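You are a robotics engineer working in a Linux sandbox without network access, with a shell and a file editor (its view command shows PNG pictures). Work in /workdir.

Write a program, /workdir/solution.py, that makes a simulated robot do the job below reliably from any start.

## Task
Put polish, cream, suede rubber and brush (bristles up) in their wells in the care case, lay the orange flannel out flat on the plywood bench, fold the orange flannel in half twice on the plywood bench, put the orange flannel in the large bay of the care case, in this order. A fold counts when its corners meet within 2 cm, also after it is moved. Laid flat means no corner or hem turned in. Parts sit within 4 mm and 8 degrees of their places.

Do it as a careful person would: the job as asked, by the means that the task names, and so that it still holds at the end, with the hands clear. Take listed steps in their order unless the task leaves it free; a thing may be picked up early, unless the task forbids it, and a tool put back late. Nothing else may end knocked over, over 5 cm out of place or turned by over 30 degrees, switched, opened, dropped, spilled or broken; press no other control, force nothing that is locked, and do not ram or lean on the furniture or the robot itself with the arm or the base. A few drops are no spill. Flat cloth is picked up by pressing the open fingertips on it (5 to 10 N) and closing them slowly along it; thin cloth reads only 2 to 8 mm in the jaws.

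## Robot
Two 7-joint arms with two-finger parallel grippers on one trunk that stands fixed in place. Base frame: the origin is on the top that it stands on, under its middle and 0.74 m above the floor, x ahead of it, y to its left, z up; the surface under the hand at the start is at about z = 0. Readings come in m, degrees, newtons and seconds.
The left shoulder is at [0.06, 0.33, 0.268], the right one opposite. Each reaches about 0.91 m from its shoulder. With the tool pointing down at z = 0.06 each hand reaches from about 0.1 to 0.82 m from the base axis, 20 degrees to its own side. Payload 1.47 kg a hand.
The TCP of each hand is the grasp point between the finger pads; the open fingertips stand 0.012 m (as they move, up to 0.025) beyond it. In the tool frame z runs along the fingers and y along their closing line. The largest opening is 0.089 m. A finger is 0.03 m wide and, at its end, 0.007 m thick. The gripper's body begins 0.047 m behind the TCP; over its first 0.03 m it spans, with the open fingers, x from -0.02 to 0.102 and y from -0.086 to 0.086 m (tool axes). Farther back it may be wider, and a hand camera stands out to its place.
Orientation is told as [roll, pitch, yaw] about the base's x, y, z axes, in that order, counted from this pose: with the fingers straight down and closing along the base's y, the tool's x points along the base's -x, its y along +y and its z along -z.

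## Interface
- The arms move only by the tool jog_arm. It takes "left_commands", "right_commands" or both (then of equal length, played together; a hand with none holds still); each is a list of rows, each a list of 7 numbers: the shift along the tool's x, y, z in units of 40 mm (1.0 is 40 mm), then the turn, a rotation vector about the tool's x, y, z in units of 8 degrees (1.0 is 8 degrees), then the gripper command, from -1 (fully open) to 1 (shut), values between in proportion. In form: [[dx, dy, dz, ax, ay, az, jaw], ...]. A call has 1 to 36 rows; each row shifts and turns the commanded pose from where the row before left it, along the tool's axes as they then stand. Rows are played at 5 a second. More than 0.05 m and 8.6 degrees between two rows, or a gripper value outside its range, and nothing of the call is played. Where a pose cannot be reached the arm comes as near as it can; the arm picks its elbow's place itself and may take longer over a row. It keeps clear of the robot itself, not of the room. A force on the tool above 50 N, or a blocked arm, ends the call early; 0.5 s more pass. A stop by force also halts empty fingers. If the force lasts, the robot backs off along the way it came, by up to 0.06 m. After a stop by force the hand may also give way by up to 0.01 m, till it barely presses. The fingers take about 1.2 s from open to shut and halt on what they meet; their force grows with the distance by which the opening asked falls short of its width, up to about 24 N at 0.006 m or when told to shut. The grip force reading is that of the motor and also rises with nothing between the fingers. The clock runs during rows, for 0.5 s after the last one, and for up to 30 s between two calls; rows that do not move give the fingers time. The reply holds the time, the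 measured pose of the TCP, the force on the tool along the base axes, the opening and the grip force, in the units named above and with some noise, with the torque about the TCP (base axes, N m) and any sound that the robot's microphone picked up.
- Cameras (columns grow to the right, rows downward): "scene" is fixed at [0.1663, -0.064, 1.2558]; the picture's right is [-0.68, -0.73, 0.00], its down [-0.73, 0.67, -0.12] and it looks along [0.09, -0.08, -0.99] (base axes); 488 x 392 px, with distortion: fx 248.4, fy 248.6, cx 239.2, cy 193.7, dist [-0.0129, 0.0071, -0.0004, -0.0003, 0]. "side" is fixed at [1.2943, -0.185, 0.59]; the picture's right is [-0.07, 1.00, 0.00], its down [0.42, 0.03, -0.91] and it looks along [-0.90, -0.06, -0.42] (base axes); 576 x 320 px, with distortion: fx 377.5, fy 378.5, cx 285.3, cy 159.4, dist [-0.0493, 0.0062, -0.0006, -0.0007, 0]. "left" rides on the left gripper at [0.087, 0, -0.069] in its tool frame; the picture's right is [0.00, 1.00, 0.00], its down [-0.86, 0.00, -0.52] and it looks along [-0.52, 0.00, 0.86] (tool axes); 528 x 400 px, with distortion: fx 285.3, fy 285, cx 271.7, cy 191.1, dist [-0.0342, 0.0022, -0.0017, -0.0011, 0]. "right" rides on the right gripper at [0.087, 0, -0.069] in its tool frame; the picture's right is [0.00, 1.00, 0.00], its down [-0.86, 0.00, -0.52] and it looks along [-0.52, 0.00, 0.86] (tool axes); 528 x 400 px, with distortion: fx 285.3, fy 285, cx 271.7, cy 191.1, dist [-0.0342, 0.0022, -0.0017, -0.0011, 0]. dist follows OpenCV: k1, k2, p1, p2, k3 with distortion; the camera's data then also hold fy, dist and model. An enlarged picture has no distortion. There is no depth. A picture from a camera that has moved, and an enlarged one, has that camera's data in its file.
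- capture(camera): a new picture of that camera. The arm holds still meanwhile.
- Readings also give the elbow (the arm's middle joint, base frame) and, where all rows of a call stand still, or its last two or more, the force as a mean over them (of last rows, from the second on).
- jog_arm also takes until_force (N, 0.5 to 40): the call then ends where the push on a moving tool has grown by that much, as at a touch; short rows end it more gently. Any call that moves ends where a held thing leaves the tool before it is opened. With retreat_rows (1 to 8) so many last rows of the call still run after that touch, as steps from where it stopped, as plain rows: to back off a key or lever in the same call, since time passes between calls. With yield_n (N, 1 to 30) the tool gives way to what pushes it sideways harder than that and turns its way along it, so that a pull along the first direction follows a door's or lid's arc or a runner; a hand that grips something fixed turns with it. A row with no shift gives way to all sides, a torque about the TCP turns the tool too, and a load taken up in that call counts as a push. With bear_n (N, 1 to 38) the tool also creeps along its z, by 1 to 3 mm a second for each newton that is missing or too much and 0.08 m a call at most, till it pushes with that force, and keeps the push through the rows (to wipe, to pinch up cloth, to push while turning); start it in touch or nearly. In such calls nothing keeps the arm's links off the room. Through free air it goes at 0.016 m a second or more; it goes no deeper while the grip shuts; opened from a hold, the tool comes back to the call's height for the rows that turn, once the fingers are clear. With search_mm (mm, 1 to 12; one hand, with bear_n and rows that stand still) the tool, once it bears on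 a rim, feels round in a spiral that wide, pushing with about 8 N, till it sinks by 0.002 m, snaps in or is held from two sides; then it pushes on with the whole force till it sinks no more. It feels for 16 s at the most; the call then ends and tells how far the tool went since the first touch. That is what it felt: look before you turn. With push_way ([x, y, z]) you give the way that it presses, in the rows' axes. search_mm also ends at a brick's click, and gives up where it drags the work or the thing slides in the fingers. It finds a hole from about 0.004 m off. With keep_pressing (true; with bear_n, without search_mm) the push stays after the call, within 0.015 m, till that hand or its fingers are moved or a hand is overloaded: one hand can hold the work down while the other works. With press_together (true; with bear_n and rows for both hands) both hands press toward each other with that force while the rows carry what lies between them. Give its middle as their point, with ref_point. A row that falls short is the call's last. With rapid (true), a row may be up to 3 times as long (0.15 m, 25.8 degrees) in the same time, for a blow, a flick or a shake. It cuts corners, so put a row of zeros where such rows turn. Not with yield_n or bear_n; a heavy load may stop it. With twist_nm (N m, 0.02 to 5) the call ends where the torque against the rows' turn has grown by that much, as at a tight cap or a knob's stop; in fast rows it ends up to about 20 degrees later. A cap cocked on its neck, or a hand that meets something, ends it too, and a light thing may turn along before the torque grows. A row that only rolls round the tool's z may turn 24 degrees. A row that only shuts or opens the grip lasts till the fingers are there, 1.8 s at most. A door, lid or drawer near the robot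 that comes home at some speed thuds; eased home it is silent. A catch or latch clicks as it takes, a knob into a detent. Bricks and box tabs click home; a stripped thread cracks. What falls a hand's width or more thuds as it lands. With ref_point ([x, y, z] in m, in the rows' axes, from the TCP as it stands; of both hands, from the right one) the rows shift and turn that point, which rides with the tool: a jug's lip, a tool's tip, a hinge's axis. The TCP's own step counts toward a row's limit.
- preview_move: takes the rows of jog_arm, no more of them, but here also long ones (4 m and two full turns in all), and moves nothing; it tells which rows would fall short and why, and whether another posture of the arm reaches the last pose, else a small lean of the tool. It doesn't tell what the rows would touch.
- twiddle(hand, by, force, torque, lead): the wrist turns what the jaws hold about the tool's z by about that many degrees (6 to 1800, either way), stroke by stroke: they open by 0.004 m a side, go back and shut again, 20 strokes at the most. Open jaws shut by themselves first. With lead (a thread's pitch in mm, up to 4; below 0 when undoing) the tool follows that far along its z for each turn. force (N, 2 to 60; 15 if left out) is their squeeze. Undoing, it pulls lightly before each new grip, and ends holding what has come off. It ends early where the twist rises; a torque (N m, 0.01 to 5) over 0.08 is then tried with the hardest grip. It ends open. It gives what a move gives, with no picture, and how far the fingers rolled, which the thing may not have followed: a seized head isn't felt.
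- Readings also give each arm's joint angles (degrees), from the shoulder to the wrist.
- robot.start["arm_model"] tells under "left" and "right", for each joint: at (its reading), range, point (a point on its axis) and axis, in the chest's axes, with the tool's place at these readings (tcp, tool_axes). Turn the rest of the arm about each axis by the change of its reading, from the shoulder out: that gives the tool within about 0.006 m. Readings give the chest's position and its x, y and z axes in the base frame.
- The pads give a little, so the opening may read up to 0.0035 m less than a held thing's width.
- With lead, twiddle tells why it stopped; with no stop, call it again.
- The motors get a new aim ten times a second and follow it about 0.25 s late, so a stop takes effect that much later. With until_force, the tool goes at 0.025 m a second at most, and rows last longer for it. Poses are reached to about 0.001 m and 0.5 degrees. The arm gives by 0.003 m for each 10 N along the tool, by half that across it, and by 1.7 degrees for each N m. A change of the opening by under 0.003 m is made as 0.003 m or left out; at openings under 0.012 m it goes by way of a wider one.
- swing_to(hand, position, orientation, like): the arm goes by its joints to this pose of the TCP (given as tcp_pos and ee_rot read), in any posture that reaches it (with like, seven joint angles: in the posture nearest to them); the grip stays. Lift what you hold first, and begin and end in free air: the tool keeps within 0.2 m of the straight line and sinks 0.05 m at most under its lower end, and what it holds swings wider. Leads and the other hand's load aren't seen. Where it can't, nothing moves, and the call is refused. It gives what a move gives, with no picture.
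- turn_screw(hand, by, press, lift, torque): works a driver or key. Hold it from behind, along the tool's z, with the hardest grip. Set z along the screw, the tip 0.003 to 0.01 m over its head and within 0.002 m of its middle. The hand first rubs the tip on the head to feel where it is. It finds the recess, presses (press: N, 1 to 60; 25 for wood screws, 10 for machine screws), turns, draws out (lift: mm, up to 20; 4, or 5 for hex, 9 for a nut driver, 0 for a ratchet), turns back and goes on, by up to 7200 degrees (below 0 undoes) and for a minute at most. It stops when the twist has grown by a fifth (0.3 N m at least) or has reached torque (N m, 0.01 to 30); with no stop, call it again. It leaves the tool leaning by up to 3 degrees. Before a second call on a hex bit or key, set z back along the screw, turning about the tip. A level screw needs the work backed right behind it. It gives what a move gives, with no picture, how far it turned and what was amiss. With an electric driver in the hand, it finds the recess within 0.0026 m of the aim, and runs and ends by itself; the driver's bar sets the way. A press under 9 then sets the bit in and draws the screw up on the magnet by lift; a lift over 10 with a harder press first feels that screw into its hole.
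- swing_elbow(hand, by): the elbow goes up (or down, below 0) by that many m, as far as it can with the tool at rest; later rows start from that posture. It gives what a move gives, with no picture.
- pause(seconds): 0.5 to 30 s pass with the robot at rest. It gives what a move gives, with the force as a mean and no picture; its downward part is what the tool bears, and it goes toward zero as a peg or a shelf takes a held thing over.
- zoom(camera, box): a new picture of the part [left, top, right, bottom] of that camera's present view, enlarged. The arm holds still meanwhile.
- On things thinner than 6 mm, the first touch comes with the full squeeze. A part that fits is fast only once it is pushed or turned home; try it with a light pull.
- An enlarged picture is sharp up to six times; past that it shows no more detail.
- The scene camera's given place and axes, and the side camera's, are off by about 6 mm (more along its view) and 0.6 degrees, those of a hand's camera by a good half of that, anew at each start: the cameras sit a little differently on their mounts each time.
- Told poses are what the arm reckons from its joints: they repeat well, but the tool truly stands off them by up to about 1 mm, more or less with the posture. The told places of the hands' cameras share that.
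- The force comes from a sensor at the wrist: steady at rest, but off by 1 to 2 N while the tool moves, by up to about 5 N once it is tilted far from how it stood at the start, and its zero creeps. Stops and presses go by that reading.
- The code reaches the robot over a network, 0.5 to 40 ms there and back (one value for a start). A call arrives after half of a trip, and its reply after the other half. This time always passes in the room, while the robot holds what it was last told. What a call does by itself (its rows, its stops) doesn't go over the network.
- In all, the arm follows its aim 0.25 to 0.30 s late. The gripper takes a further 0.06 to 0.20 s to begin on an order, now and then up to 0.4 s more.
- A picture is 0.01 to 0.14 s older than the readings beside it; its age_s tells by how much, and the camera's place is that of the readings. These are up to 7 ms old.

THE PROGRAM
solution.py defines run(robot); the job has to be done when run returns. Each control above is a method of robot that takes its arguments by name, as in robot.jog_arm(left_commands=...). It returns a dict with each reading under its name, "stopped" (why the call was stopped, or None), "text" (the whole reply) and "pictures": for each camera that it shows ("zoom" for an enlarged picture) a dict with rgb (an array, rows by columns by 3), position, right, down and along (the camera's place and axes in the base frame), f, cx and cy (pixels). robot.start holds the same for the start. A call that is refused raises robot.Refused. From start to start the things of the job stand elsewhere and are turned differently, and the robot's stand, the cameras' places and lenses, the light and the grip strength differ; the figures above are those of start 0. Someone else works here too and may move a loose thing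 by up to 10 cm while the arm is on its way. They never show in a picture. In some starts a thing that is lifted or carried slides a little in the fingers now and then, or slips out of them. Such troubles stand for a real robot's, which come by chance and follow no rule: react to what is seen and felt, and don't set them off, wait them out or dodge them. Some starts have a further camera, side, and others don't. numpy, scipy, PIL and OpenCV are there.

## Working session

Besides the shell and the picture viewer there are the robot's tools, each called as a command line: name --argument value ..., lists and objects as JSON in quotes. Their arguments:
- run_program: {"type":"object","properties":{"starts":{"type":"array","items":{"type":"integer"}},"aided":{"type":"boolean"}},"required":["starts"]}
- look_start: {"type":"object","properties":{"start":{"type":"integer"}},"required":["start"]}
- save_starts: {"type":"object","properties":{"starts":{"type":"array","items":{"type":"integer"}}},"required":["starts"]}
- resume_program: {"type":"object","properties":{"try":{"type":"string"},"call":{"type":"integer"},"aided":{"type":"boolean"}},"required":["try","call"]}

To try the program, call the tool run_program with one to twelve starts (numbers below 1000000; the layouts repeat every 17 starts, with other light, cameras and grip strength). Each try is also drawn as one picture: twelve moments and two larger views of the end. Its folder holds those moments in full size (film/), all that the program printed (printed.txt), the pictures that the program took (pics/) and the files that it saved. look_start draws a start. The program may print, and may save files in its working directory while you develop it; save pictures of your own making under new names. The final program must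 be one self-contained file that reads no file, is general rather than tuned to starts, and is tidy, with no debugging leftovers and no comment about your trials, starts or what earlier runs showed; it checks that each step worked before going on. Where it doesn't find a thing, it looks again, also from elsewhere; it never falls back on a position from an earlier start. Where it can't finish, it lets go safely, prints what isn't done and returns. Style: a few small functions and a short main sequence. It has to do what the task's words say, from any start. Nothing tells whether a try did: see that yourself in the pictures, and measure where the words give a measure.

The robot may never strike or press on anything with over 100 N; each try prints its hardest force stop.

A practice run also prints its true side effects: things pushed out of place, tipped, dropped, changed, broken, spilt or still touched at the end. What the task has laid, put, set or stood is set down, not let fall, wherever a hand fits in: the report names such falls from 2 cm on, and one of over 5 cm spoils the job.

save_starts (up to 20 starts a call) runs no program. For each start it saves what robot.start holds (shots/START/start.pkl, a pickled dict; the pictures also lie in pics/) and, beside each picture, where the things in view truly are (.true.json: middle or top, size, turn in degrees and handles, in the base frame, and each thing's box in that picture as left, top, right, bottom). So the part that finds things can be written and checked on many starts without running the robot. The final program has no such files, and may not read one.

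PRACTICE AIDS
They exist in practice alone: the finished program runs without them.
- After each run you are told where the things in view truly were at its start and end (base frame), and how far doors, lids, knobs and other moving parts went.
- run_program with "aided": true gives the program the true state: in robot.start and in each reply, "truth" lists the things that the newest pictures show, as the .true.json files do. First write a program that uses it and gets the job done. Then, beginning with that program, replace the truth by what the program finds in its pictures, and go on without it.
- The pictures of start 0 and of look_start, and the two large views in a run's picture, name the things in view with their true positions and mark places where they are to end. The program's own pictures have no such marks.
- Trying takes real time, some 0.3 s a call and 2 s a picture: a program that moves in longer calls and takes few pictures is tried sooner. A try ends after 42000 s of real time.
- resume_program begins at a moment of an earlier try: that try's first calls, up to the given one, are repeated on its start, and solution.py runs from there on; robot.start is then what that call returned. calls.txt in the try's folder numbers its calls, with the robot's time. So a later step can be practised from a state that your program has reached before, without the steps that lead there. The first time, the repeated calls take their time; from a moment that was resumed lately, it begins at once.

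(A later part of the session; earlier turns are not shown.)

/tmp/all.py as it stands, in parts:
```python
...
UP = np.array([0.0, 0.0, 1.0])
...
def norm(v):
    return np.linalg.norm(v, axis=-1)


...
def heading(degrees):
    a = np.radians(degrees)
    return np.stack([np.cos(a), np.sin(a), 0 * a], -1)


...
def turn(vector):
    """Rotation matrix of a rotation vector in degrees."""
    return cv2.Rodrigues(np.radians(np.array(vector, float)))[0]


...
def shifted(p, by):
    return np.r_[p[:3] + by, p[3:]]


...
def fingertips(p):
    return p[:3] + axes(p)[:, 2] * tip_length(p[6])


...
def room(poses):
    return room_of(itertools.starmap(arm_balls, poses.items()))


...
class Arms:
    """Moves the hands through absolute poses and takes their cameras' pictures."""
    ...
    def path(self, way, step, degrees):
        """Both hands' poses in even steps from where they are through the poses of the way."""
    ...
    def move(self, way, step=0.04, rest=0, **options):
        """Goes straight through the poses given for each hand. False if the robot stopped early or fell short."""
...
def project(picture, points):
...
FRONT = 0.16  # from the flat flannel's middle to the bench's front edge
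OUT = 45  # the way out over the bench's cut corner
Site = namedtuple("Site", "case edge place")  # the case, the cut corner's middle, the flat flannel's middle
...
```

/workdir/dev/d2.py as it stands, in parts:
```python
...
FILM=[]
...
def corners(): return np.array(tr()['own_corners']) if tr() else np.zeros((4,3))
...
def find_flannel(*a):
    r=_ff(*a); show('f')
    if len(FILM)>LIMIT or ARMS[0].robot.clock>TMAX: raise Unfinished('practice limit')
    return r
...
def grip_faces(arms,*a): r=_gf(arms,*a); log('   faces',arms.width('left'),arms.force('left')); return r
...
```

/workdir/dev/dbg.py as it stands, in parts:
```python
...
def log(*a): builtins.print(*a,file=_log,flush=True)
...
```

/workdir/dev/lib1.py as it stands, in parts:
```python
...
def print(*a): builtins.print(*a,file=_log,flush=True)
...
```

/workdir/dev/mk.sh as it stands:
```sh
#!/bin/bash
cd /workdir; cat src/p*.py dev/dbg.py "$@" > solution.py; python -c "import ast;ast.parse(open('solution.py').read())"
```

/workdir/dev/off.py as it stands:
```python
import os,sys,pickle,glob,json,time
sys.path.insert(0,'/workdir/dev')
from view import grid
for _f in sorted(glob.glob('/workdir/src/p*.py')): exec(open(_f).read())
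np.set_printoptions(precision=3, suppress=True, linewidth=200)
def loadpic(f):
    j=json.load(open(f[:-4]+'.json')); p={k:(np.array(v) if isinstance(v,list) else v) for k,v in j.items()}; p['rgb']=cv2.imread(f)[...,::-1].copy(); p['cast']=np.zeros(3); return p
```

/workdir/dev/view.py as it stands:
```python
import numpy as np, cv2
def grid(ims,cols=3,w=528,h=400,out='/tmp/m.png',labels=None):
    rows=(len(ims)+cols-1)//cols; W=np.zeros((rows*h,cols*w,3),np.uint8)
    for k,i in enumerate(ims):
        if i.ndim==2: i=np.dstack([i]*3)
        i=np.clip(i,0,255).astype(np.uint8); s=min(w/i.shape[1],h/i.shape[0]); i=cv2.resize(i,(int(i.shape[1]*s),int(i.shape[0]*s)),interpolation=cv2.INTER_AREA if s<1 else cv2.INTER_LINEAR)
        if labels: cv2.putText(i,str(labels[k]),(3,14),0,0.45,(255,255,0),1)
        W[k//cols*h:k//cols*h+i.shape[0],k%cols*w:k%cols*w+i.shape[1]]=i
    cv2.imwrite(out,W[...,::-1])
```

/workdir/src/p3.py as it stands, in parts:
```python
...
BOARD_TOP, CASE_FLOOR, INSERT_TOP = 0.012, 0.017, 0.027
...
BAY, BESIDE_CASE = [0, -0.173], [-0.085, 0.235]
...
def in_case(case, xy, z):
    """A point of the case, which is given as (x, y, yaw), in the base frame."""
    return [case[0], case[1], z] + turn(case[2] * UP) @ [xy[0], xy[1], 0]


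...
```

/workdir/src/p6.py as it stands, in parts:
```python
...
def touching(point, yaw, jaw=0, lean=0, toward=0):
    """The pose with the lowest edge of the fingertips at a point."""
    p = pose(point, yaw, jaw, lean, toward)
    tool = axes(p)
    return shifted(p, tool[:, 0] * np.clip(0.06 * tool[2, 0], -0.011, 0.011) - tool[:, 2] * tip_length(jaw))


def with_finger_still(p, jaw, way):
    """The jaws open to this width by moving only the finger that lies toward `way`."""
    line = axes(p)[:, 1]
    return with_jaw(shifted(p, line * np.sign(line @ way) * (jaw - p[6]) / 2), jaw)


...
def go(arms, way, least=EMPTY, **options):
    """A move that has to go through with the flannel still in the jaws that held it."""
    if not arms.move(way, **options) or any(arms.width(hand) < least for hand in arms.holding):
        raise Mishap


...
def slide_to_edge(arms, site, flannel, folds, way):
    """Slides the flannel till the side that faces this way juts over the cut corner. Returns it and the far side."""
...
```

View /tmp/m.png

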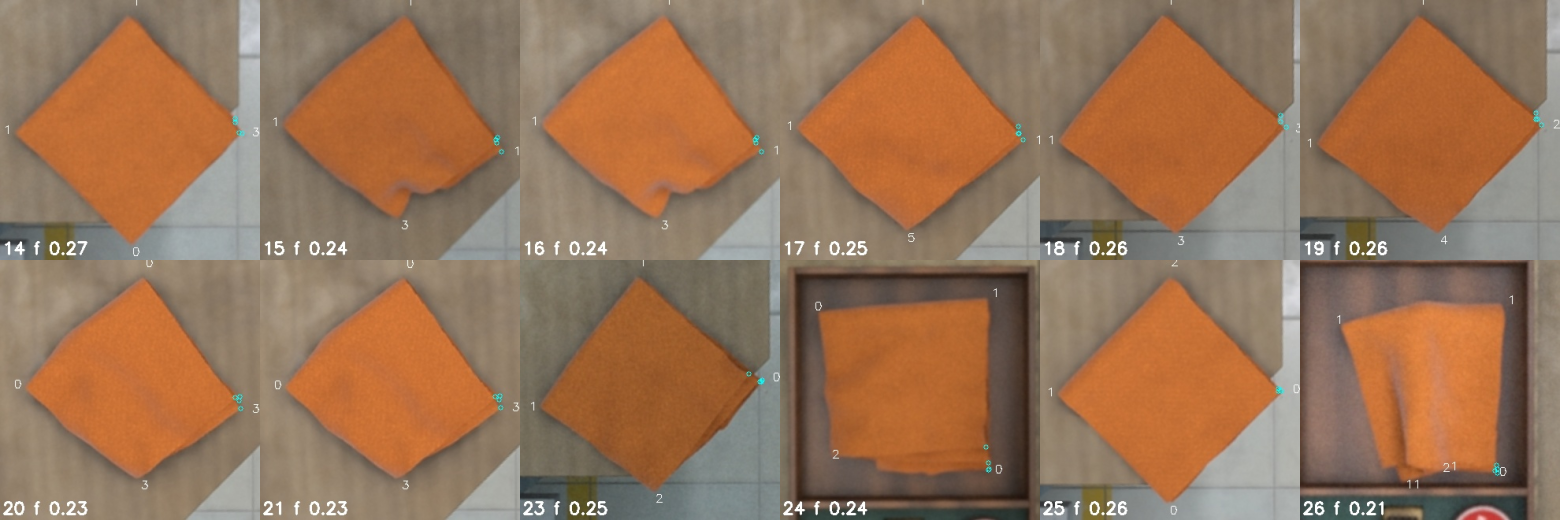

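```bash
cd /workdir; cat > dev/rs.py <<'E'
"""rs.py RUN_startN... : writes dev/states.py with each run's site and camera data, prints the call before the square's grip"""
import sys,re,os,pickle
from numpy import array
S=pickle.load(open('/tmp/states.pkl','rb')) if os.path.exists('/tmp/states.pkl') else {}
for r in sys.argv[1:]:
    t=open('/workdir/runs/%s/log.txt'%r).read(); s=re.search(r'site \[([^\]]*)\] edge err out/along \[([^\]]*)\] front err (\S+) cast (\{.*?\}) mount (\{.*?\})',t,re.S)
    faces=[m.start() for m in re.finditer('   faces',t)]; calls=[(int(l.split()[0]),float(l.split()[1]),l.split()[3]) for l in open('/workdir/runs/%s/calls.txt'%r) if l[0].isdigit()]
    for k,f in enumerate(faces[:2]):
        tm=int(re.findall(r'#\d+ f t(\d+)',t[:f])[-1]); c=[c for c in calls if abs(c[1]-tm)<=0.6 and c[2]=='zoom'][-1]; print(r,k,c)
        S[round(c[1],1)]=([float(x) for x in s.group(1).split()],[float(x) for x in s.group(2).split()],float(s.group(3)),{k:v.tolist() for k,v in eval(s.group(4)).items()},{k:v.tolist() for k,v in eval(s.group(5)).items()})
pickle.dump(S,open('/tmp/states.pkl','wb'))
open('/workdir/dev/states.py','w').write('STATES=%r\n'%S+'''
def resumed(robot):
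    arms=Arms(robot); t=robot.start['clock']; case,e,f,cast,mount=STATES[min(STATES,key=lambda k:abs(k-t))]
    arms.cast={k:np.array(v) for k,v in cast.items()}; arms.mount={k:np.array(v) for k,v in mount.items()}; case=np.array(case)
    c=np.array([min((0.392,0.442),key=lambda x:abs(x-case[0])),min((-0.16,-0.21),key=lambda y:abs(y-case[1]+0.1)),0])
    edge=c+[0.1005,0.5675,0]+turn(45*UP)@np.r_[e,0]/1000
    return arms,Site(case,edge,np.array([c[0]+0.155+f/1000-FRONT,max(edge[1]-0.2,case[1]+0.245),0]))
''')
E
python dev/rs.py 069_start65 069_start48 069_start72 066_start72 066_start79 066_start77; sed -n '1,3p' runs/069_start48/calls.txt
cat > dev/r2.py <<'E'
TMAX=9999
def run(robot):
    arms,site=resumed(robot); find_flannel(arms,site.case,site.edge-0.05*heading(OUT))
E
dev/mk.sh dev/d2.py dev/states.py dev/r2.py
```

```text
069_start65 0 (397, 637.8, 'zoom')
069_start65 1 (442, 709.5, 'zoom')
069_start48 0 (421, 653.5, 'zoom')
069_start48 1 (466, 724.6, 'zoom')
069_start72 0 (418, 717.5, 'zoom')
069_start72 1 (465, 793.3, 'zoom')
066_start72 0 (522, 946.4, 'zoom')
066_start72 1 (569, 1023.6, 'zoom')
066_start79 0 (537, 983.5, 'zoom')
066_start79 1 (582, 1055.9, 'zoom')
066_start77 0 (437, 814.0, 'zoom')
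066_start77 1 (482, 883.7, 'zoom')
1 4.4 s swing_to
2 5.8 s swing_to
3 5.8 s capture
```

resume_program --try "069_start65" --call 442 --aided true

```text
start 65: the program ran to its end; ended at 710 s after 2 calls; force stops 0; side effects: none; picture: runs/070_start65/film.png
truly, at the start (base frame, m): red polish tin middle [0.222, -0.315, 0.025], turned 90.0 degrees; blue cream jar middle [0.195, -0.019, 0.033], turned 33.0 degrees; shoe brush middle [0.218, -0.147, 0.028], turned -133.0 degrees; grey suede rubber middle [0.24, 0.075, 0.012], turned 168.0 degrees; orange flannel middle [0.263, 0.203, 0.019], its own corners [[0.348, 0.229, 0.006], [0.242, 0.277, 0.002], [0.155, 0.143, 0.001], [0.361, 0.15, 0.003]], 30% lying open; plywood bench top [0.152, -0.21, 0.0], turned 90.0 degrees; large bay of the care case top [0.392, -0.232, 0.017], turned 90.0 degrees; wooden care case middle [0.392, -0.16, 0.027], turned 90.0 degrees; care kit board middle [0.337, -0.16, 0.006], turned 90.0 degrees
truly, at the end (base frame, m): red polish tin middle [0.453, -0.094, 0.03], turned 106.0 degrees; blue cream jar middle [0.453, -0.028, 0.038], turned 26.0 degrees; shoe brush middle [0.384, -0.06, 0.033], turned -90.0 degrees; grey suede rubber middle [0.321, -0.06, 0.029], turned 90.0 degrees; orange flannel middle [0.453, 0.37, 0.004], its own corners [[0.553, 0.374, 0.004], [0.552, 0.372, 0.006], [0.549, 0.371, -0.001], [0.548, 0.366, 0.001]], 27% lying open; plywood bench top [0.152, -0.21, 0.0], turned 90.0 degrees; large bay of the care case top [0.392, -0.233, 0.017], turned 90.0 degrees; near heel margin middle [0.166, 0.673, 0.186], turned to 77.1 degrees (shut 0.0, open 80.0)
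truly, parts that move: near heel margin turns from 0 (shut) to 80 (open) degrees: 77.1 at the start, 77.1 to 77.1 on the way, 77.1 at the end; far heel margin turns from 0 (shut) to 80 (open) degrees: 74.5 at the start, 74.5 to 74.5 on the way, 74.5 at the end
```

resume_program --try "069_start48" --call 466 --aided true

```text
start 48: the program ran to its end; ended at 725 s after 2 calls; force stops 0; side effects: none; picture: runs/071_start48/film.png
truly, at the start (base frame, m): red polish tin middle [0.222, -0.315, 0.025], turned 90.0 degrees; blue cream jar middle [0.195, -0.019, 0.033], turned 33.0 degrees; shoe brush middle [0.218, -0.147, 0.028], turned -133.0 degrees; grey suede rubber middle [0.24, 0.075, 0.012], turned 168.0 degrees; orange flannel middle [0.263, 0.203, 0.019], its own corners [[0.348, 0.229, 0.006], [0.242, 0.277, 0.002], [0.155, 0.143, 0.001], [0.361, 0.15, 0.003]], 30% lying open; plywood bench top [0.152, -0.21, 0.0], turned 90.0 degrees; large bay of the care case top [0.392, -0.232, 0.017], turned 90.0 degrees; wooden care case middle [0.392, -0.16, 0.027], turned 90.0 degrees; care kit board middle [0.337, -0.16, 0.006], turned 90.0 degrees
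truly, at the end (base frame, m): red polish tin middle [0.451, -0.093, 0.03], turned 112.0 degrees; blue cream jar middle [0.453, -0.027, 0.038], turned 37.0 degrees; shoe brush middle [0.384, -0.06, 0.033], turned -90.0 degrees; grey suede rubber middle [0.322, -0.061, 0.029], turned 90.0 degrees; orange flannel middle [0.453, 0.372, 0.004], its own corners [[0.555, 0.376, -0.002], [0.547, 0.362, 0.003], [0.548, 0.366, 0.001], [0.55, 0.375, 0.008]], 27% lying open; plywood bench top [0.152, -0.21, 0.0], turned 90.0 degrees; large bay of the care case top [0.392, -0.233, 0.017], turned 90.0 degrees
truly, parts that move: near heel margin turns from 0 (shut) to 80 (open) degrees: 77.1 at the start, 77.1 to 77.1 on the way, 77.1 at the end
```

```bash
cd /workdir; cat runs/07[01]_*/log.txt
```

```text
#0 f t0 [152, 151] dent 7 r7 s26 [2] open 0.27 G 10 [[4, 1, 4], [2, 0, 6], [-1, 1, -1], [-5, -2, 1]]
#0 f t0 [154, 150] dent 8 r8 s26 [2] open 0.27 G 17 [[8, 1, -2], [-8, -3, 3], [-4, -1, 1], [4, 4, 8]]
```

```bash
cd /workdir; cat > dev/b3.py <<'E'
TMAX=9999; ORD=[None]; SHOTS=[]
def layers(tag,arms,ref=None,yaw=45,shot=True):
    if shot:
        pic=SIDECAM[0]; at=fingertips(arms.at['left'])-0.03*UP-0.03*heading(yaw); u,v=project(pic,at[None])[0]
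        SHOTS.append(arms.robot.zoom(camera=SIDECAM[1],box=[int(u-45),int(v-40),int(u+45),int(v+40)])['pictures']['zoom']['rgb'])
    C=corners()
    if ORD[0] is None: ORD[0]=np.argsort(C[:,2])
    C=C[ORD[0]]; L=(C-C[0])@turn(yaw*UP)*1000; R=(C[0]-(C[0] if ref is None else ref))@turn(yaw*UP)*1000
    log('   L',tag,'o',L[1:,0].round().astype(int).tolist(),'s',L[1:,1].round().astype(int).tolist(),'z',L[1:,2].round().astype(int).tolist(),'c0',R.round().astype(int).tolist())
SIDECAM=[]
def run(robot):
    arms,site=resumed(robot); flannel=find_flannel(arms,site.case,site.edge-0.05*heading(OUT))
    for cam in ('side','scene'):
        try: SIDECAM[:]=robot.capture(camera=cam)['pictures'][cam],cam; break
        except robot.Refused: pass
    hem, far = slide_to_edge(arms, site, flannel, 2, OUT); layers('before',arms,shot=False)
    length, hem = norm(hem.at - far.at), hem._replace(at=hem.at + A * heading(hem.into - 90))
    depth = grip_faces(arms, site, hem, 0.003); case=site.case
    body, yaw = length - depth, case[2]; end = in_case(case, np.add(BAY, [A, (body - depth) / 2]), CASE_FLOOR)
    way = [touching(hem.at - (depth + back) * heading(OUT) + z * UP, OUT + 90, 0, lean, OUT + 180) for back, z, lean in LIFT]
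    way += [touching(end + y * heading(yaw + 90) + z * UP, yaw + 180, 0, lean, yaw - 90) for y, z, lean in DOWN(body)]
    tip=lambda: fingertips(arms.at['left'])
    go(arms, {"left": way[:3]}, step=0.012); layers('up',arms,tip())
    go(arms, {"left": way[3:6]}, step=0.015, rest=4); layers('hang',arms,tip(),90)
    go(arms, {"left": way[6:-1]}, step=0.01, until_force=10); layers('low',arms,tip(),90)
    go(arms, {"left": way[-1:]}, step=0.01, rest=2, until_force=10); layers('down',arms,tip(),90)
    arms.holding.clear()
    arms.move({"left": [with_finger_still(way[-1], jaw, heading(yaw-90)) for jaw in (0.01, 0.02, 0.03)]}, rest=2); layers('open',arms,tip(),90)
    arms.move({"left": [shifted(arms.at["left"], y * heading(yaw + 90) + z * UP) for y, z in AWAY]}, step=0.008); layers('off',arms,None,90)
    find_flannel(arms,case,in_case(case,BAY,0))
    cv2.imwrite('shots.png',np.hstack([cv2.resize(s,(247,220)) for s in SHOTS[:5]]+[cv2.resize(cv2.imread('f%02d.jpg'%(len(FILM)-1)),(220,220))[...,::-1]])[...,::-1])
AWAY=((0.02, 0.004), (0.026, 0.055))
E
cat > /tmp/v.py <<'E'
A=0; LIFT=((0.005, 0.03, 45), (0.04, 0.1, 25), (0.08, 0.19, 10))
DOWN=lambda body:((0.05, body + 0.07, 25), (0.01 - body, body + 0.05, 35), (-0.005 - body, body + 0.015, 35),(0.025 - body, body - 0.015, 35), (-0.03, 0.04, 25), (0, 0.012, 20))
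E
dev/mk.sh dev/d2.py dev/states.py dev/b3.py /tmp/v.py
```

```text
(no output)
```

resume_program --try "069_start65" --call 442 --aided true

```text
start 65: the program ran to its end; ended at 759 s after 31 calls; force stops 0; side effects: none; picture: runs/072_start65/film.png
truly, at the start (base frame, m): red polish tin middle [0.222, -0.315, 0.025], turned 90.0 degrees; blue cream jar middle [0.195, -0.019, 0.033], turned 33.0 degrees; shoe brush middle [0.218, -0.147, 0.028], turned -133.0 degrees; grey suede rubber middle [0.24, 0.075, 0.012], turned 168.0 degrees; orange flannel middle [0.263, 0.203, 0.019], its own corners [[0.348, 0.229, 0.006], [0.242, 0.277, 0.002], [0.155, 0.143, 0.001], [0.361, 0.15, 0.003]], 30% lying open; plywood bench top [0.152, -0.21, 0.0], turned 90.0 degrees; large bay of the care case top [0.392, -0.232, 0.017], turned 90.0 degrees; wooden care case middle [0.392, -0.16, 0.027], turned 90.0 degrees; care kit board middle [0.337, -0.16, 0.006], turned 90.0 degrees
truly, at the end (base frame, m): red polish tin middle [0.453, -0.094, 0.03], turned 106.0 degrees; blue cream jar middle [0.453, -0.028, 0.038], turned 26.0 degrees; shoe brush middle [0.384, -0.06, 0.033], turned -90.0 degrees; grey suede rubber middle [0.321, -0.06, 0.029], turned 90.0 degrees; orange flannel middle [0.393, -0.227, 0.022], its own corners [[0.461, -0.156, 0.021], [0.463, -0.162, 0.022], [0.455, -0.152, 0.019], [0.463, -0.166, 0.019]], 25% lying open; plywood bench top [0.152, -0.21, 0.0], turned 90.0 degrees; large bay of the care case top [0.392, -0.233, 0.017], turned 90.0 degrees; near heel margin middle [0.166, 0.673, 0.186], turned to 77.1 degrees (shut 0.0, open 80.0); wooden care case middle [0.392, -0.16, 0.027], turned 90.0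 degrees; far heel margin middle [0.108, 0.673, 0.186], turned to 74.5 degrees (shut 0.0, open 80.0); care kit board middle [0.337, -0.16, 0.006], turned 90.0 degrees
truly, parts that move: near heel margin turns from 0 (shut) to 80 (open) degrees: 77.1 at the start, 77.1 to 77.1 on the way, 77.1 at the end; far heel margin turns from 0 (shut) to 80 (open) degrees: 74.5 at the start, 74.5 to 74.5 on the way, 74.5 at the end
```

```bash
cd /workdir; cat > /tmp/v.py <<'E'
A=0; LIFT=((0.005, 0.03, 35), (0.04, 0.1, 10), (0.08, 0.19, 0))
DOWN=lambda body:((0.05, body + 0.07, 0), (0.01 - body, body + 0.05, 0), (-0.012 - body, body + 0.015, 0),(0.02 - body, body - 0.015, 0), (-0.03, 0.04, 5), (0, 0.012, 10))
E
dev/mk.sh dev/d2.py dev/states.py dev/b3.py /tmp/v.py
```

```text
(no output)
```

resume_program --try "069_start65" --call 442 --aided true

```text
start 65: the program crashed; ended at 738 s after 16 calls; force stops 0; side effects: care flannel is still touched; picture: runs/073_start65/film.png
truly, at the start (base frame, m): red polish tin middle [0.222, -0.315, 0.025], turned 90.0 degrees; blue cream jar middle [0.195, -0.019, 0.033], turned 33.0 degrees; shoe brush middle [0.218, -0.147, 0.028], turned -133.0 degrees; grey suede rubber middle [0.24, 0.075, 0.012], turned 168.0 degrees; orange flannel middle [0.263, 0.203, 0.019], its own corners [[0.348, 0.229, 0.006], [0.242, 0.277, 0.002], [0.155, 0.143, 0.001], [0.361, 0.15, 0.003]], 30% lying open; plywood bench top [0.152, -0.21, 0.0], turned 90.0 degrees; large bay of the care case top [0.392, -0.232, 0.017], turned 90.0 degrees; wooden care case middle [0.392, -0.16, 0.027], turned 90.0 degrees; care kit board middle [0.337, -0.16, 0.006], turned 90.0 degrees
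truly, at the end (base frame, m): red polish tin middle [0.453, -0.094, 0.03], turned 106.0 degrees; blue cream jar middle [0.453, -0.028, 0.038], turned 26.0 degrees; shoe brush middle [0.384, -0.06, 0.033], turned -90.0 degrees; grey suede rubber middle [0.321, -0.06, 0.029], turned 90.0 degrees; orange flannel middle [0.392, -0.277, 0.144], its own corners [[0.463, -0.283, 0.215], [0.464, -0.285, 0.215], [0.459, -0.277, 0.21], [0.462, -0.277, 0.205]], 5% lying open; plywood bench top [0.152, -0.21, 0.0], turned 90.0 degrees; large bay of the care case top [0.392, -0.233, 0.017], turned 90.0 degrees; wooden care case middle [0.392, -0.16, 0.027], turned 90.0 degrees; care kit board middle [0.337, -0.16, 0.006], turned 90.0 degrees
truly, parts that move: near heel margin turns from 0 (shut) to 80 (open) degrees: 77.1 at the start, 77.1 to 77.1 on the way, 77.1 at the end
Traceback (most recent call last):
  File "solution.py", line 1721, in run
    go(arms, {"left": way[3:6]}, step=0.015, rest=4); layers('hang',arms,tip(),90)
    ~~^^^^^^^^^^^^^^^^^^^^^^^^^^^^^^^^^^^^^^^^^^^^^^
  File "solution.py", line 1117, in go
    raise Mishap
<run_path>.Mishap
```

```bash
cd /workdir; cat > dev/s3.sh <<'E'
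#!/bin/bash
cd /workdir; for r in "$@"; do echo "== $r"; grep -E "   L |^#|faces" runs/${r}_*/log.txt | sed 's/, / /g; s/   L //; s/ \[\[.*//' | tr '\n' '|'; echo; done
python - "$@" <<'F'
import sys,glob,cv2,numpy as np
cv2.imwrite('/tmp/m.png',np.vstack([cv2.imread(glob.glob('/workdir/runs/%s_*/shots.png'%r)[0]) for r in sys.argv[1:]]))
F
E
chmod +x dev/s3.sh; dev/s3.sh 072 073
```

```text
== 072
#0 f t0 [153 151] dent 7 r7 s26 [2] open 0.27 G 10|before o [-4 5 3] s [-3 -1 -1] z [2 5 7] c0 [0 0 0]|   faces 0.0049 [-0.7 -0.4  3.7]|up o [-1 -6 -8] s [-1 -2 -4] z [-5 6 4] c0 [22 -66 12]|hang o [-5 -4 -7] s [-3 -3 -6] z [-5 7 8] c0 [37 -56 -3]|low o [-4 -7 -11] s [-1 -6 -7] z [-11 8 6] c0 [26 -64 5]|down o [-11 -5 -7] s [-6 -5 -5] z [-3 12 12] c0 [22 -66 3]|open o [-13 -3 -8] s [-7 -7 -8] z [-3 8 8] c0 [35 -63 -5]|off o [-14 -4 -10] s [-8 -6 -8] z [0 2 3] c0 [0 0 0]|#1 f t759 [149 148] dent 7 r4 s25 [2] open 0.25 G 16|
== 073
#0 f t0 [153 151] dent 7 r7 s26 [2] open 0.27 G 10|before o [-4 5 3] s [-3 -1 -1] z [2 5 7] c0 [0 0 0]|   faces 0.0049 [-0.8 -0.6  3.6]|up o [1 -6 -8] s [-4 -2 -4] z [-4 6 6] c0 [2 -70 11]|
Traceback (most recent call last):
  File "<stdin>", line 2, in <module>
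IndexError: list index out of range
```

View /tmp/m.png

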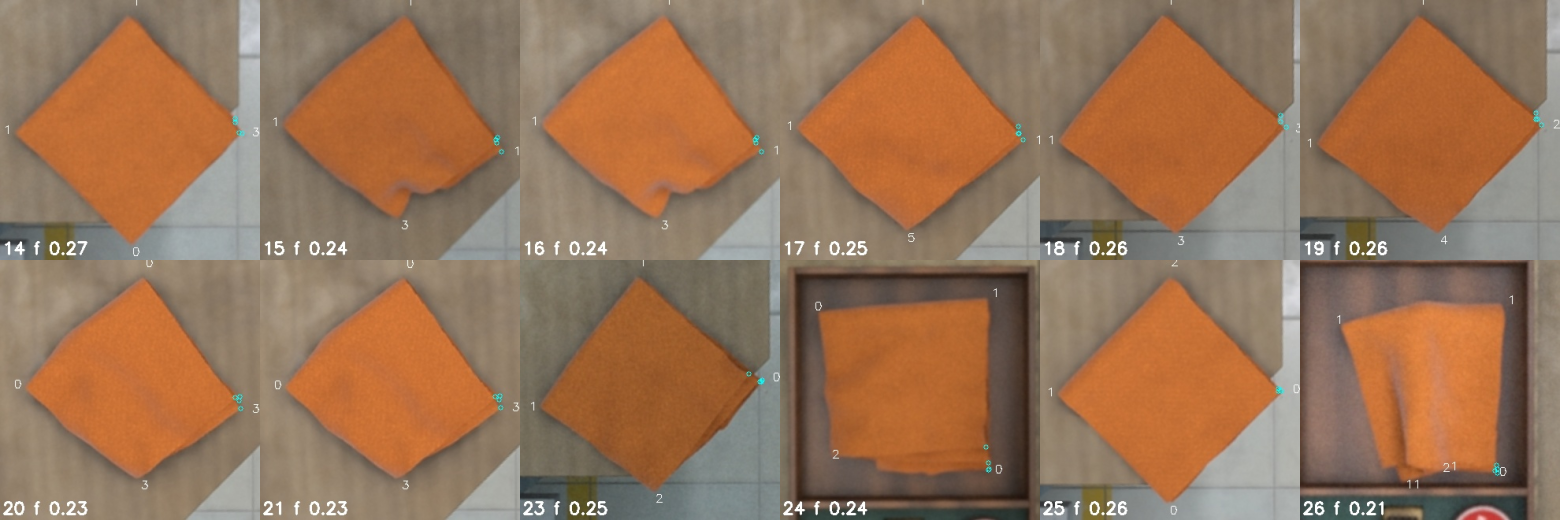

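```bash
cd /workdir; grep SHORT runs/073_*/log.txt | cut -c1-330; cat > /tmp/a.py <<'E'
exec(open('/workdir/dev/off.py').read())
body=0.13
for case in ([0.392,-0.06,0],[0.442,-0.06,0],[0.392,-0.11,0],[0.442,-0.11,0]):
    end=in_case(case,np.add(BAY,[0,0.055]),CASE_FLOOR); out=[]
    for y,z in ((0.05,body+0.07),(0.04-body,body+0.05),(0.01-body,body+0.05),(-0.01-body,body+0.015),(0.025-body,body-0.015),(-0.03,0.04),(0,0.012)):
        out.append(next(l for l in range(-20,60) if room({'left':touching(end+y*heading(90)+z*UP,180,0,l,-90)})>0.002))
    print(case,out)
E
python /tmp/a.py
```

```text
  SHORT t 737.6 left [  0.3908  -0.3202   0.1884 179.737   -0.       0.       0.    ] [-0.0018  0.0421  0.0346 -0.2365  0.2982 -0.2026  0.    ] [56.6, 63.7, 28.2, 21.1, -25.6, 97.6, 65.9] [-0.2, -0.2, -0.4] 
[0.392, -0.06, 0] [-20, 1, 6, 8, 0, -19, -20]
[0.442, -0.06, 0] [-20, 6, 12, 14, 5, -13, -19]
[0.392, -0.11, 0] [-16, 10, 16, 18, 10, -8, -15]
[0.442, -0.11, 0] [-9, 16, 22, 25, 16, -2, -9]
```

View /workdir/runs/072_start65/shots.png

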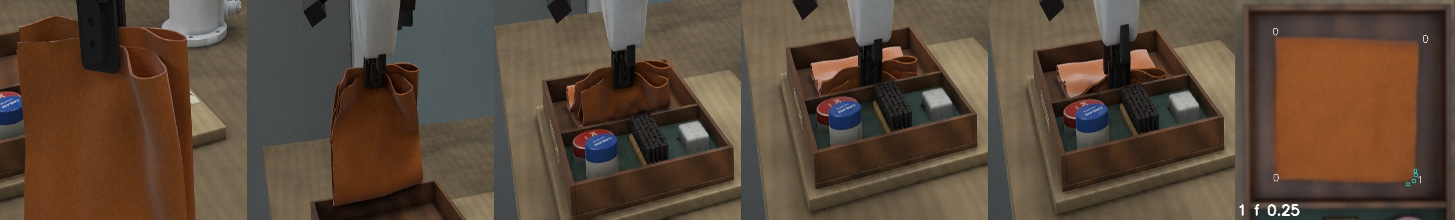

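```bash
cd /workdir; cat > /tmp/v.py <<'E'
A=0; LIFT=((0.005, 0.03, 35), (0.04, 0.1, 10), (0.08, 0.19, 0))
DOWN=lambda body:((0.05, body + 0.07, 0), (0.01 - body, body + 0.05, 11), (-0.012 - body, body + 0.015, 12),(0.02 - body, body - 0.015, 5), (-0.03, 0.04, 0), (0, 0.012, 0))
E
dev/mk.sh dev/d2.py dev/states.py dev/b3.py /tmp/v.py
```

```text
(no output)
```

resume_program --try "069_start65" --call 442 --aided true

```text
start 65: the program ran to its end; ended at 760 s after 31 calls; force stops 0; side effects: none; picture: runs/074_start65/film.png
truly, at the start (base frame, m): red polish tin middle [0.222, -0.315, 0.025], turned 90.0 degrees; blue cream jar middle [0.195, -0.019, 0.033], turned 33.0 degrees; shoe brush middle [0.218, -0.147, 0.028], turned -133.0 degrees; grey suede rubber middle [0.24, 0.075, 0.012], turned 168.0 degrees; orange flannel middle [0.263, 0.203, 0.019], its own corners [[0.348, 0.229, 0.006], [0.242, 0.277, 0.002], [0.155, 0.143, 0.001], [0.361, 0.15, 0.003]], 30% lying open; plywood bench top [0.152, -0.21, 0.0], turned 90.0 degrees; large bay of the care case top [0.392, -0.232, 0.017], turned 90.0 degrees; wooden care case middle [0.392, -0.16, 0.027], turned 90.0 degrees; care kit board middle [0.337, -0.16, 0.006], turned 90.0 degrees
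truly, at the end (base frame, m): red polish tin middle [0.453, -0.094, 0.03], turned 106.0 degrees; blue cream jar middle [0.453, -0.028, 0.038], turned 26.0 degrees; shoe brush middle [0.384, -0.06, 0.033], turned -90.0 degrees; grey suede rubber middle [0.321, -0.06, 0.029], turned 90.0 degrees; orange flannel middle [0.394, -0.221, 0.021], its own corners [[0.464, -0.15, 0.02], [0.466, -0.156, 0.022], [0.461, -0.148, 0.018], [0.463, -0.152, 0.018]], 27% lying open; plywood bench top [0.152, -0.21, 0.0], turned 90.0 degrees; large bay of the care case top [0.392, -0.233, 0.017], turned 90.0 degrees; near heel margin middle [0.166, 0.673, 0.186], turned to 77.1 degrees (shut 0.0, open 80.0); wooden care case middle [0.392, -0.16, 0.027], turned 90.0 degrees; far heel margin middle [0.108, 0.673, 0.186], turned to 74.5 degrees (shut 0.0, open 80.0); care kit board middle [0.337, -0.16, 0.006], turned 90.0 degrees
truly, parts that move: near heel margin turns from 0 (shut) to 80 (open) degrees: 77.1 at the start, 77.1 to 77.1 on the way, 77.1 at the end; far heel margin turns from 0 (shut) to 80 (open) degrees: 74.5 at the start, 74.5 to 74.5 on the way, 74.5 at the end
```

resume_program --try "069_start48" --call 466 --aided true

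```text
start 48: the program ran to its end; ended at 776 s after 31 calls; force stops 0; side effects: none; picture: runs/075_start48/film.png
truly, at the start (base frame, m): red polish tin middle [0.222, -0.315, 0.025], turned 90.0 degrees; blue cream jar middle [0.195, -0.019, 0.033], turned 33.0 degrees; shoe brush middle [0.218, -0.147, 0.028], turned -133.0 degrees; grey suede rubber middle [0.24, 0.075, 0.012], turned 168.0 degrees; orange flannel middle [0.263, 0.203, 0.019], its own corners [[0.348, 0.229, 0.006], [0.242, 0.277, 0.002], [0.155, 0.143, 0.001], [0.361, 0.15, 0.003]], 30% lying open; plywood bench top [0.152, -0.21, 0.0], turned 90.0 degrees; large bay of the care case top [0.392, -0.232, 0.017], turned 90.0 degrees; wooden care case middle [0.392, -0.16, 0.027], turned 90.0 degrees; care kit board middle [0.337, -0.16, 0.006], turned 90.0 degrees
truly, at the end (base frame, m): red polish tin middle [0.451, -0.093, 0.03], turned 112.0 degrees; blue cream jar middle [0.453, -0.027, 0.038], turned 37.0 degrees; shoe brush middle [0.384, -0.06, 0.033], turned -90.0 degrees; grey suede rubber middle [0.322, -0.061, 0.029], turned 90.0 degrees; orange flannel middle [0.396, -0.226, 0.021], its own corners [[0.465, -0.151, 0.019], [0.468, -0.159, 0.019], [0.462, -0.155, 0.018], [0.464, -0.16, 0.026]], 26% lying open; plywood bench top [0.152, -0.21, 0.0], turned 90.0 degrees; large bay of the care case top [0.392, -0.233, 0.017], turned 90.0 degrees; wooden care case middle [0.392, -0.16, 0.027], turned 90.0 degrees; care kit board middle [0.337, -0.16, 0.006], turned 90.0 degrees
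truly, parts that move: near heel margin turns from 0 (shut) to 80 (open) degrees: 77.1 at the start, 77.1 to 77.1 on the way, 77.1 at the end
```

```bash
cd /workdir; dev/s3.sh 074 075
```

```text
== 074
#0 f t0 [153 151] dent 7 r7 s26 [2] open 0.27 G 10|before o [-4 5 3] s [-3 -1 -1] z [2 5 7] c0 [0 0 0]|   faces 0.0049 [-0.7 -0.4  3.7]|up o [-1 -8 -10] s [-3 -2 -3] z [-5 7 6] c0 [4 -69 12]|hang o [-4 -7 -9] s [-3 -5 -6] z [-5 6 5] c0 [24 -64 10]|low o [-1 -7 -9] s [-2 -2 -3] z [-3 7 6] c0 [9 -69 12]|down o [-1 -4 -6] s [-3 -2 -3] z [-1 9 8] c0 [14 -67 12]|open o [-2 -4 -6] s [-2 -2 -3] z [0 7 6] c0 [32 -68 16]|off o [-4 -2 -8] s [-2 -3 -5] z [0 2 4] c0 [0 0 0]|#1 f t760 [147 147] dent 5 r4 s25 [2] open 0.27 G 10|
== 075
#0 f t0 [153 151] dent 8 r8 s26 [2] open 0.27 G 17|before o [-12 -16 -4] s [-2 -4 3] z [3 5 10] c0 [0 0 0]|   faces 0.0048 [-1.3 -0.4  3.2]|up o [-4 -6 -18] s [-3 -6 1] z [-11 -17 -1] c0 [10 -71 21]|hang o [-5 -6 -12] s [0 -3 3] z [-14 -20 -3] c0 [5 -74 23]|low o [3 3 -11] s [-1 -4 0] z [-17 -19 -4] c0 [13 -70 24]|down o [7 4 -13] s [1 -2 1] z [-18 -16 -1] c0 [15 -70 24]|open o [-2 -6 -10] s [1 -3 0] z [-12 -10 0] c0 [36 -70 19]|off o [-4 -8 -9] s [3 -3 1] z [-1 0 7] c0 [0 0 0]|#1 f t776 [150 146] dent 6 r3 s25 [2] open 0.26 G 11|
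```

View /tmp/m.png

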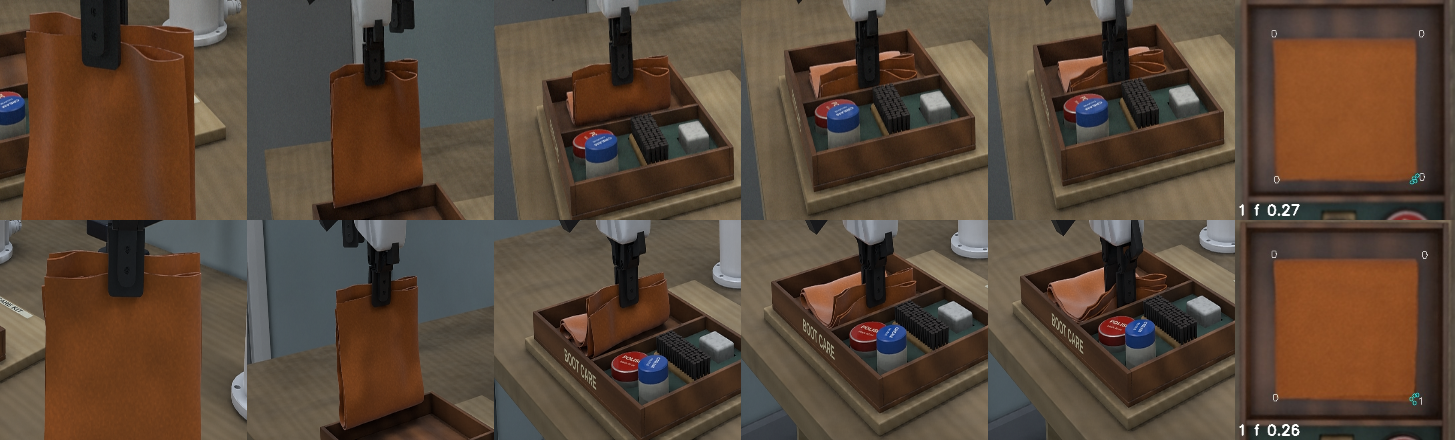

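```bash
cd /workdir; for f in $(grep -l "MISHAP.*slide_to_edge" runs/06[0-6]*/log.txt); do echo "== $f"; grep -B6 -A5 "MISHAP.*slide_to_edge" $f | sed 's/, / /g; s/ open//' | cut -c1-125; done; for s in 48 37; do sed -n '/^fold_once/,/L folded/p' runs/069_start$s/log.txt | cut -c1-150; done; grep -n -B2 -A3 " 393\.\| 38[67]\." runs/069_start43/calls.txt | head -30
```

```text
== runs/062_start37/log.txt
fold_again
#6 f t526 [301 154] dent 8 r3 s51 [1] 0.51 top-low [[1 -3 3] [-2 -2 3]]
#7 f t547 [301 154] dent 8 r3 s51 [1] 0.50 top-low [[1 -3 3] [-2 -2 3]]
#8 f t569 [300 154] dent 8 r3 s51 [1] 0.51 top-low [[1 -4 3] [-2 -1 3]]
#9 f t590 [301 154] dent 8 r3 s51 [1] 0.51 top-low [[1 -4 3] [-2 -1 3]]
#10 f t611 [301 154] dent 8 r3 s51 [1] 0.51 top-low [[1 -4 3] [-2 -1 3]]
  MISHAP t611 fold_again:1425>slide_to_edge:1402 [0.0888 0.0405]
#11 f t614 [301 154] dent 8 r3 s51 [1] 0.51 top-low [[1 -4 3] [-2 -1 3]]
fold_again
#12 f t634 [301 154] dent 8 r3 s51 [1] 0.51 top-low [[1 -4 3] [-2 -1 3]]
#13 f t654 [300 155] dent 8 r3 s51 [1] 0.51 top-low [[1 -4 3] [-2 -1 3]]
#14 f t674 [301 154] dent 8 r3 s51 [1] 0.51 top-low [[1 -4 3] [-2 -1 3]]
#15 f t695 [300 154] dent 8 r3 s51 [1] 0.51 top-low [[1 -4 3] [-2 -1 3]]
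#16 f t716 [301 154] dent 8 r3 s51 [1] 0.51 top-low [[1 -4 3] [-2 -1 3]]
  MISHAP t716 fold_again:1425>slide_to_edge:1402 [0.0888 0.0405]
#17 f t720 [300 154] dent 8 r3 s51 [1] 0.51 top-low [[1 -4 3] [-2 -1 3]]
fold_again
#18 f t744 [297 153] dent 8 r9 s51 [1] 0.52 top-low [[-1 -1 8] [-3 1 3]]
#19 f t759 [297 153] dent 8 r9 s51 [1] 0.52 top-low [[-1 -1 8] [-3 1 3]]
#20 f t775 [297 153] dent 8 r9 s51 [1] 0.52 top-low [[-1 -1 8] [-3 1 3]]
--
put_in_bay
#23 f t844 [152 151] dent 5 r10 s26 [2] 0.27 G 8 [[-1 4 7] [3 -1 6] [-2 -2 3] [0 -1 1]]
#24 f t863 [152 152] dent 5 r11 s26 [2] 0.27 G 12 [[-3 7 7] [3 -2 6] [-1 -3 2] [1 -2 1]]
#25 f t881 [152 151] dent 5 r12 s26 [2] 0.27 G 13 [[-2 8 7] [3 -2 6] [-1 -4 2] [1 -2 1]]
#26 f t898 [152 152] dent 5 r11 s26 [2] 0.27 G 13 [[-2 8 7] [3 -2 6] [-1 -4 2] [1 -2 1]]
#27 f t915 [152 152] dent 5 r11 s26 [2] 0.27 G 13 [[-2 8 7] [3 -2 6] [-1 -4 2] [1 -2 1]]
  MISHAP t915 put_in_bay:1438>slide_to_edge:1402 [0.0888 0.0405]
#28 f t938 [152 151] dent 5 r11 s26 [2] 0.27 G 13 [[-2 8 7] [3 -2 6] [-1 -4 2] [1 -2 1]]
put_in_bay
#29 f t959 [153 152] dent 8 r9 s26 [2] 0.27 G 15 [[-4 -4 5] [1 3 0] [3 -1 -6] [1 1 -8]]
#30 f t976 [153 152] dent 8 r10 s26 [2] 0.27 G 15 [[-4 -4 5] [1 3 0] [3 -1 -6] [1 1 -8]]
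#31 f t992 [152 152] dent 8 r10 s26 [2] 0.27 G 16 [[-4 -4 5] [1 4 0] [3 -1 -6] [1 1 -9]]
#32 f t1009 [152 152] dent 8 r10 s26 [2] 0.27 G 16 [[-4 -4 5] [1 4 0] [2 -1 -6] [0 1 -9]]
#33 f t1025 [152 152] dent 8 r10 s26 [2] 0.27 G 16 [[-4 -4 5] [1 4 0] [2 -1 -6] [0 1 -9]]
  MISHAP t1025 put_in_bay:1438>slide_to_edge:1402 [0.0888 0.0888]
#34 f t1047 [153 152] dent 8 r9 s26 [2] 0.27 G 16 [[-4 -4 5] [1 4 0] [2 -1 -6] [0 1 -9]]
put_in_bay
#35 f t1071 [154 152] dent 6 r12 s26 [2] 0.27 G 10 [[6 0 7] [-2 -3 6] [-2 2 3] [-1 1 1]]
#36 f t1090 [153 150] dent 6 r11 s26 [2] 0.27 G 10 [[6 1 7] [-2 -4 6] [-2 2 3] [-2 1 1]]
   faces 0.0048 [-1.1 -0.2  6.6]
== runs/062_start43/log.txt
fold_again
#9 f t806 [300 152] dent 6 r5 s51 [1] 0.50 top-low [[-3 0 1] [-2 3 1]]
#10 f t826 [300 152] dent 6 r6 s51 [1] 0.50 top-low [[-3 0 1] [-2 3 1]]
#11 f t848 [300 152] dent 6 r5 s51 [1] 0.50 top-low [[-3 0 1] [-2 3 1]]
#12 f t869 [300 152] dent 6 r5 s51 [1] 0.50 top-low [[-3 0 1] [-2 3 1]]
#13 f t891 [299 153] dent 7 r5 s51 [1] 0.51 top-low [[-3 1 1] [-2 4 1]]
  MISHAP t891 fold_again:1425>slide_to_edge:1402 [0.0889 0.0395]
#14 f t895 [298 153] dent 6 r6 s51 [1] 0.51 top-low [[-3 1 1] [-2 4 1]]
fold_again
#15 f t915 [300 153] dent 7 r5 s51 [1] 0.51 top-low [[-3 0 1] [-2 4 1]]
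#16 f t936 [300 153] dent 7 r5 s51 [1] 0.50 top-low [[-3 0 1] [-2 4 1]]
#17 f t956 [300 153] dent 7 r5 s51 [1] 0.51 top-low [[-3 0 1] [-2 3 1]]
fold_once
   pinch  l=1.4 r=1.2 [3.0, 3.0]
#10 f t632 [301, 152] dent 6 r4 s52 [1] open 0.53 top-low [[-2, 5, 2], [-4, 5, 1]]
fold_again
#11 f t654 [299, 152] dent 6 r6 s51 [1] open 0.52 top-low [[3, 5, 2], [1, 7, 1]]
   faces 0.003 [-1.3 -0.9  3.5]
#12 f t683 [154, 152] dent 8 r10 s26 [2] open 0.27 G 17 [[-8, -1, 1], [8, 4, 3], [4, 1, 1], [-3, -4, 8]]
   L folded o [-12, -16, -5] s [-2, -5, 4] z [0, 2, 7] c0 [0, 0, 0]
fold_once
   pinch  l=1.3 r=1.3 [2.8, 2.8]
#12 f t690 [301, 153] dent 6 r3 s52 [1] open 0.53 top-low [[-2, 3, 3], [4, -5, 0]]
fold_again
#13 f t713 [299, 153] dent 8 r10 s51 [1] open 0.51 top-low [[2, 4, 5], [-1, -6, 0]]
   faces 0.0028 [ 0.  -0.5  3.6]
#14 f t743 [155, 154] dent 9 r7 s26 [2] open 0.27 G 16 [[-8, -3, 1], [7, 4, 2], [3, 1, 1], [-3, -2, 7]]
   L folded o [-11, -15, -5] s [-4, -6, -1] z [0, 1, 6] c0 [0, 0, 0]
295-295 382.2 s swing_to
296-296 382.2 s zoom
297:297 386.9 s swing_to
298:298 386.9 s zoom
299-299 389.4 s swing_to
300-300 389.5 s zoom
301-301 392.0 s swing_to
302-302 392.1 s zoom
303:303 393.4 s swing_to
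304:304 393.4 s zoom
305-305 398.5 s swing_to
306-306 398.5 s preview_move
307-307 399.4 s jog_arm
```

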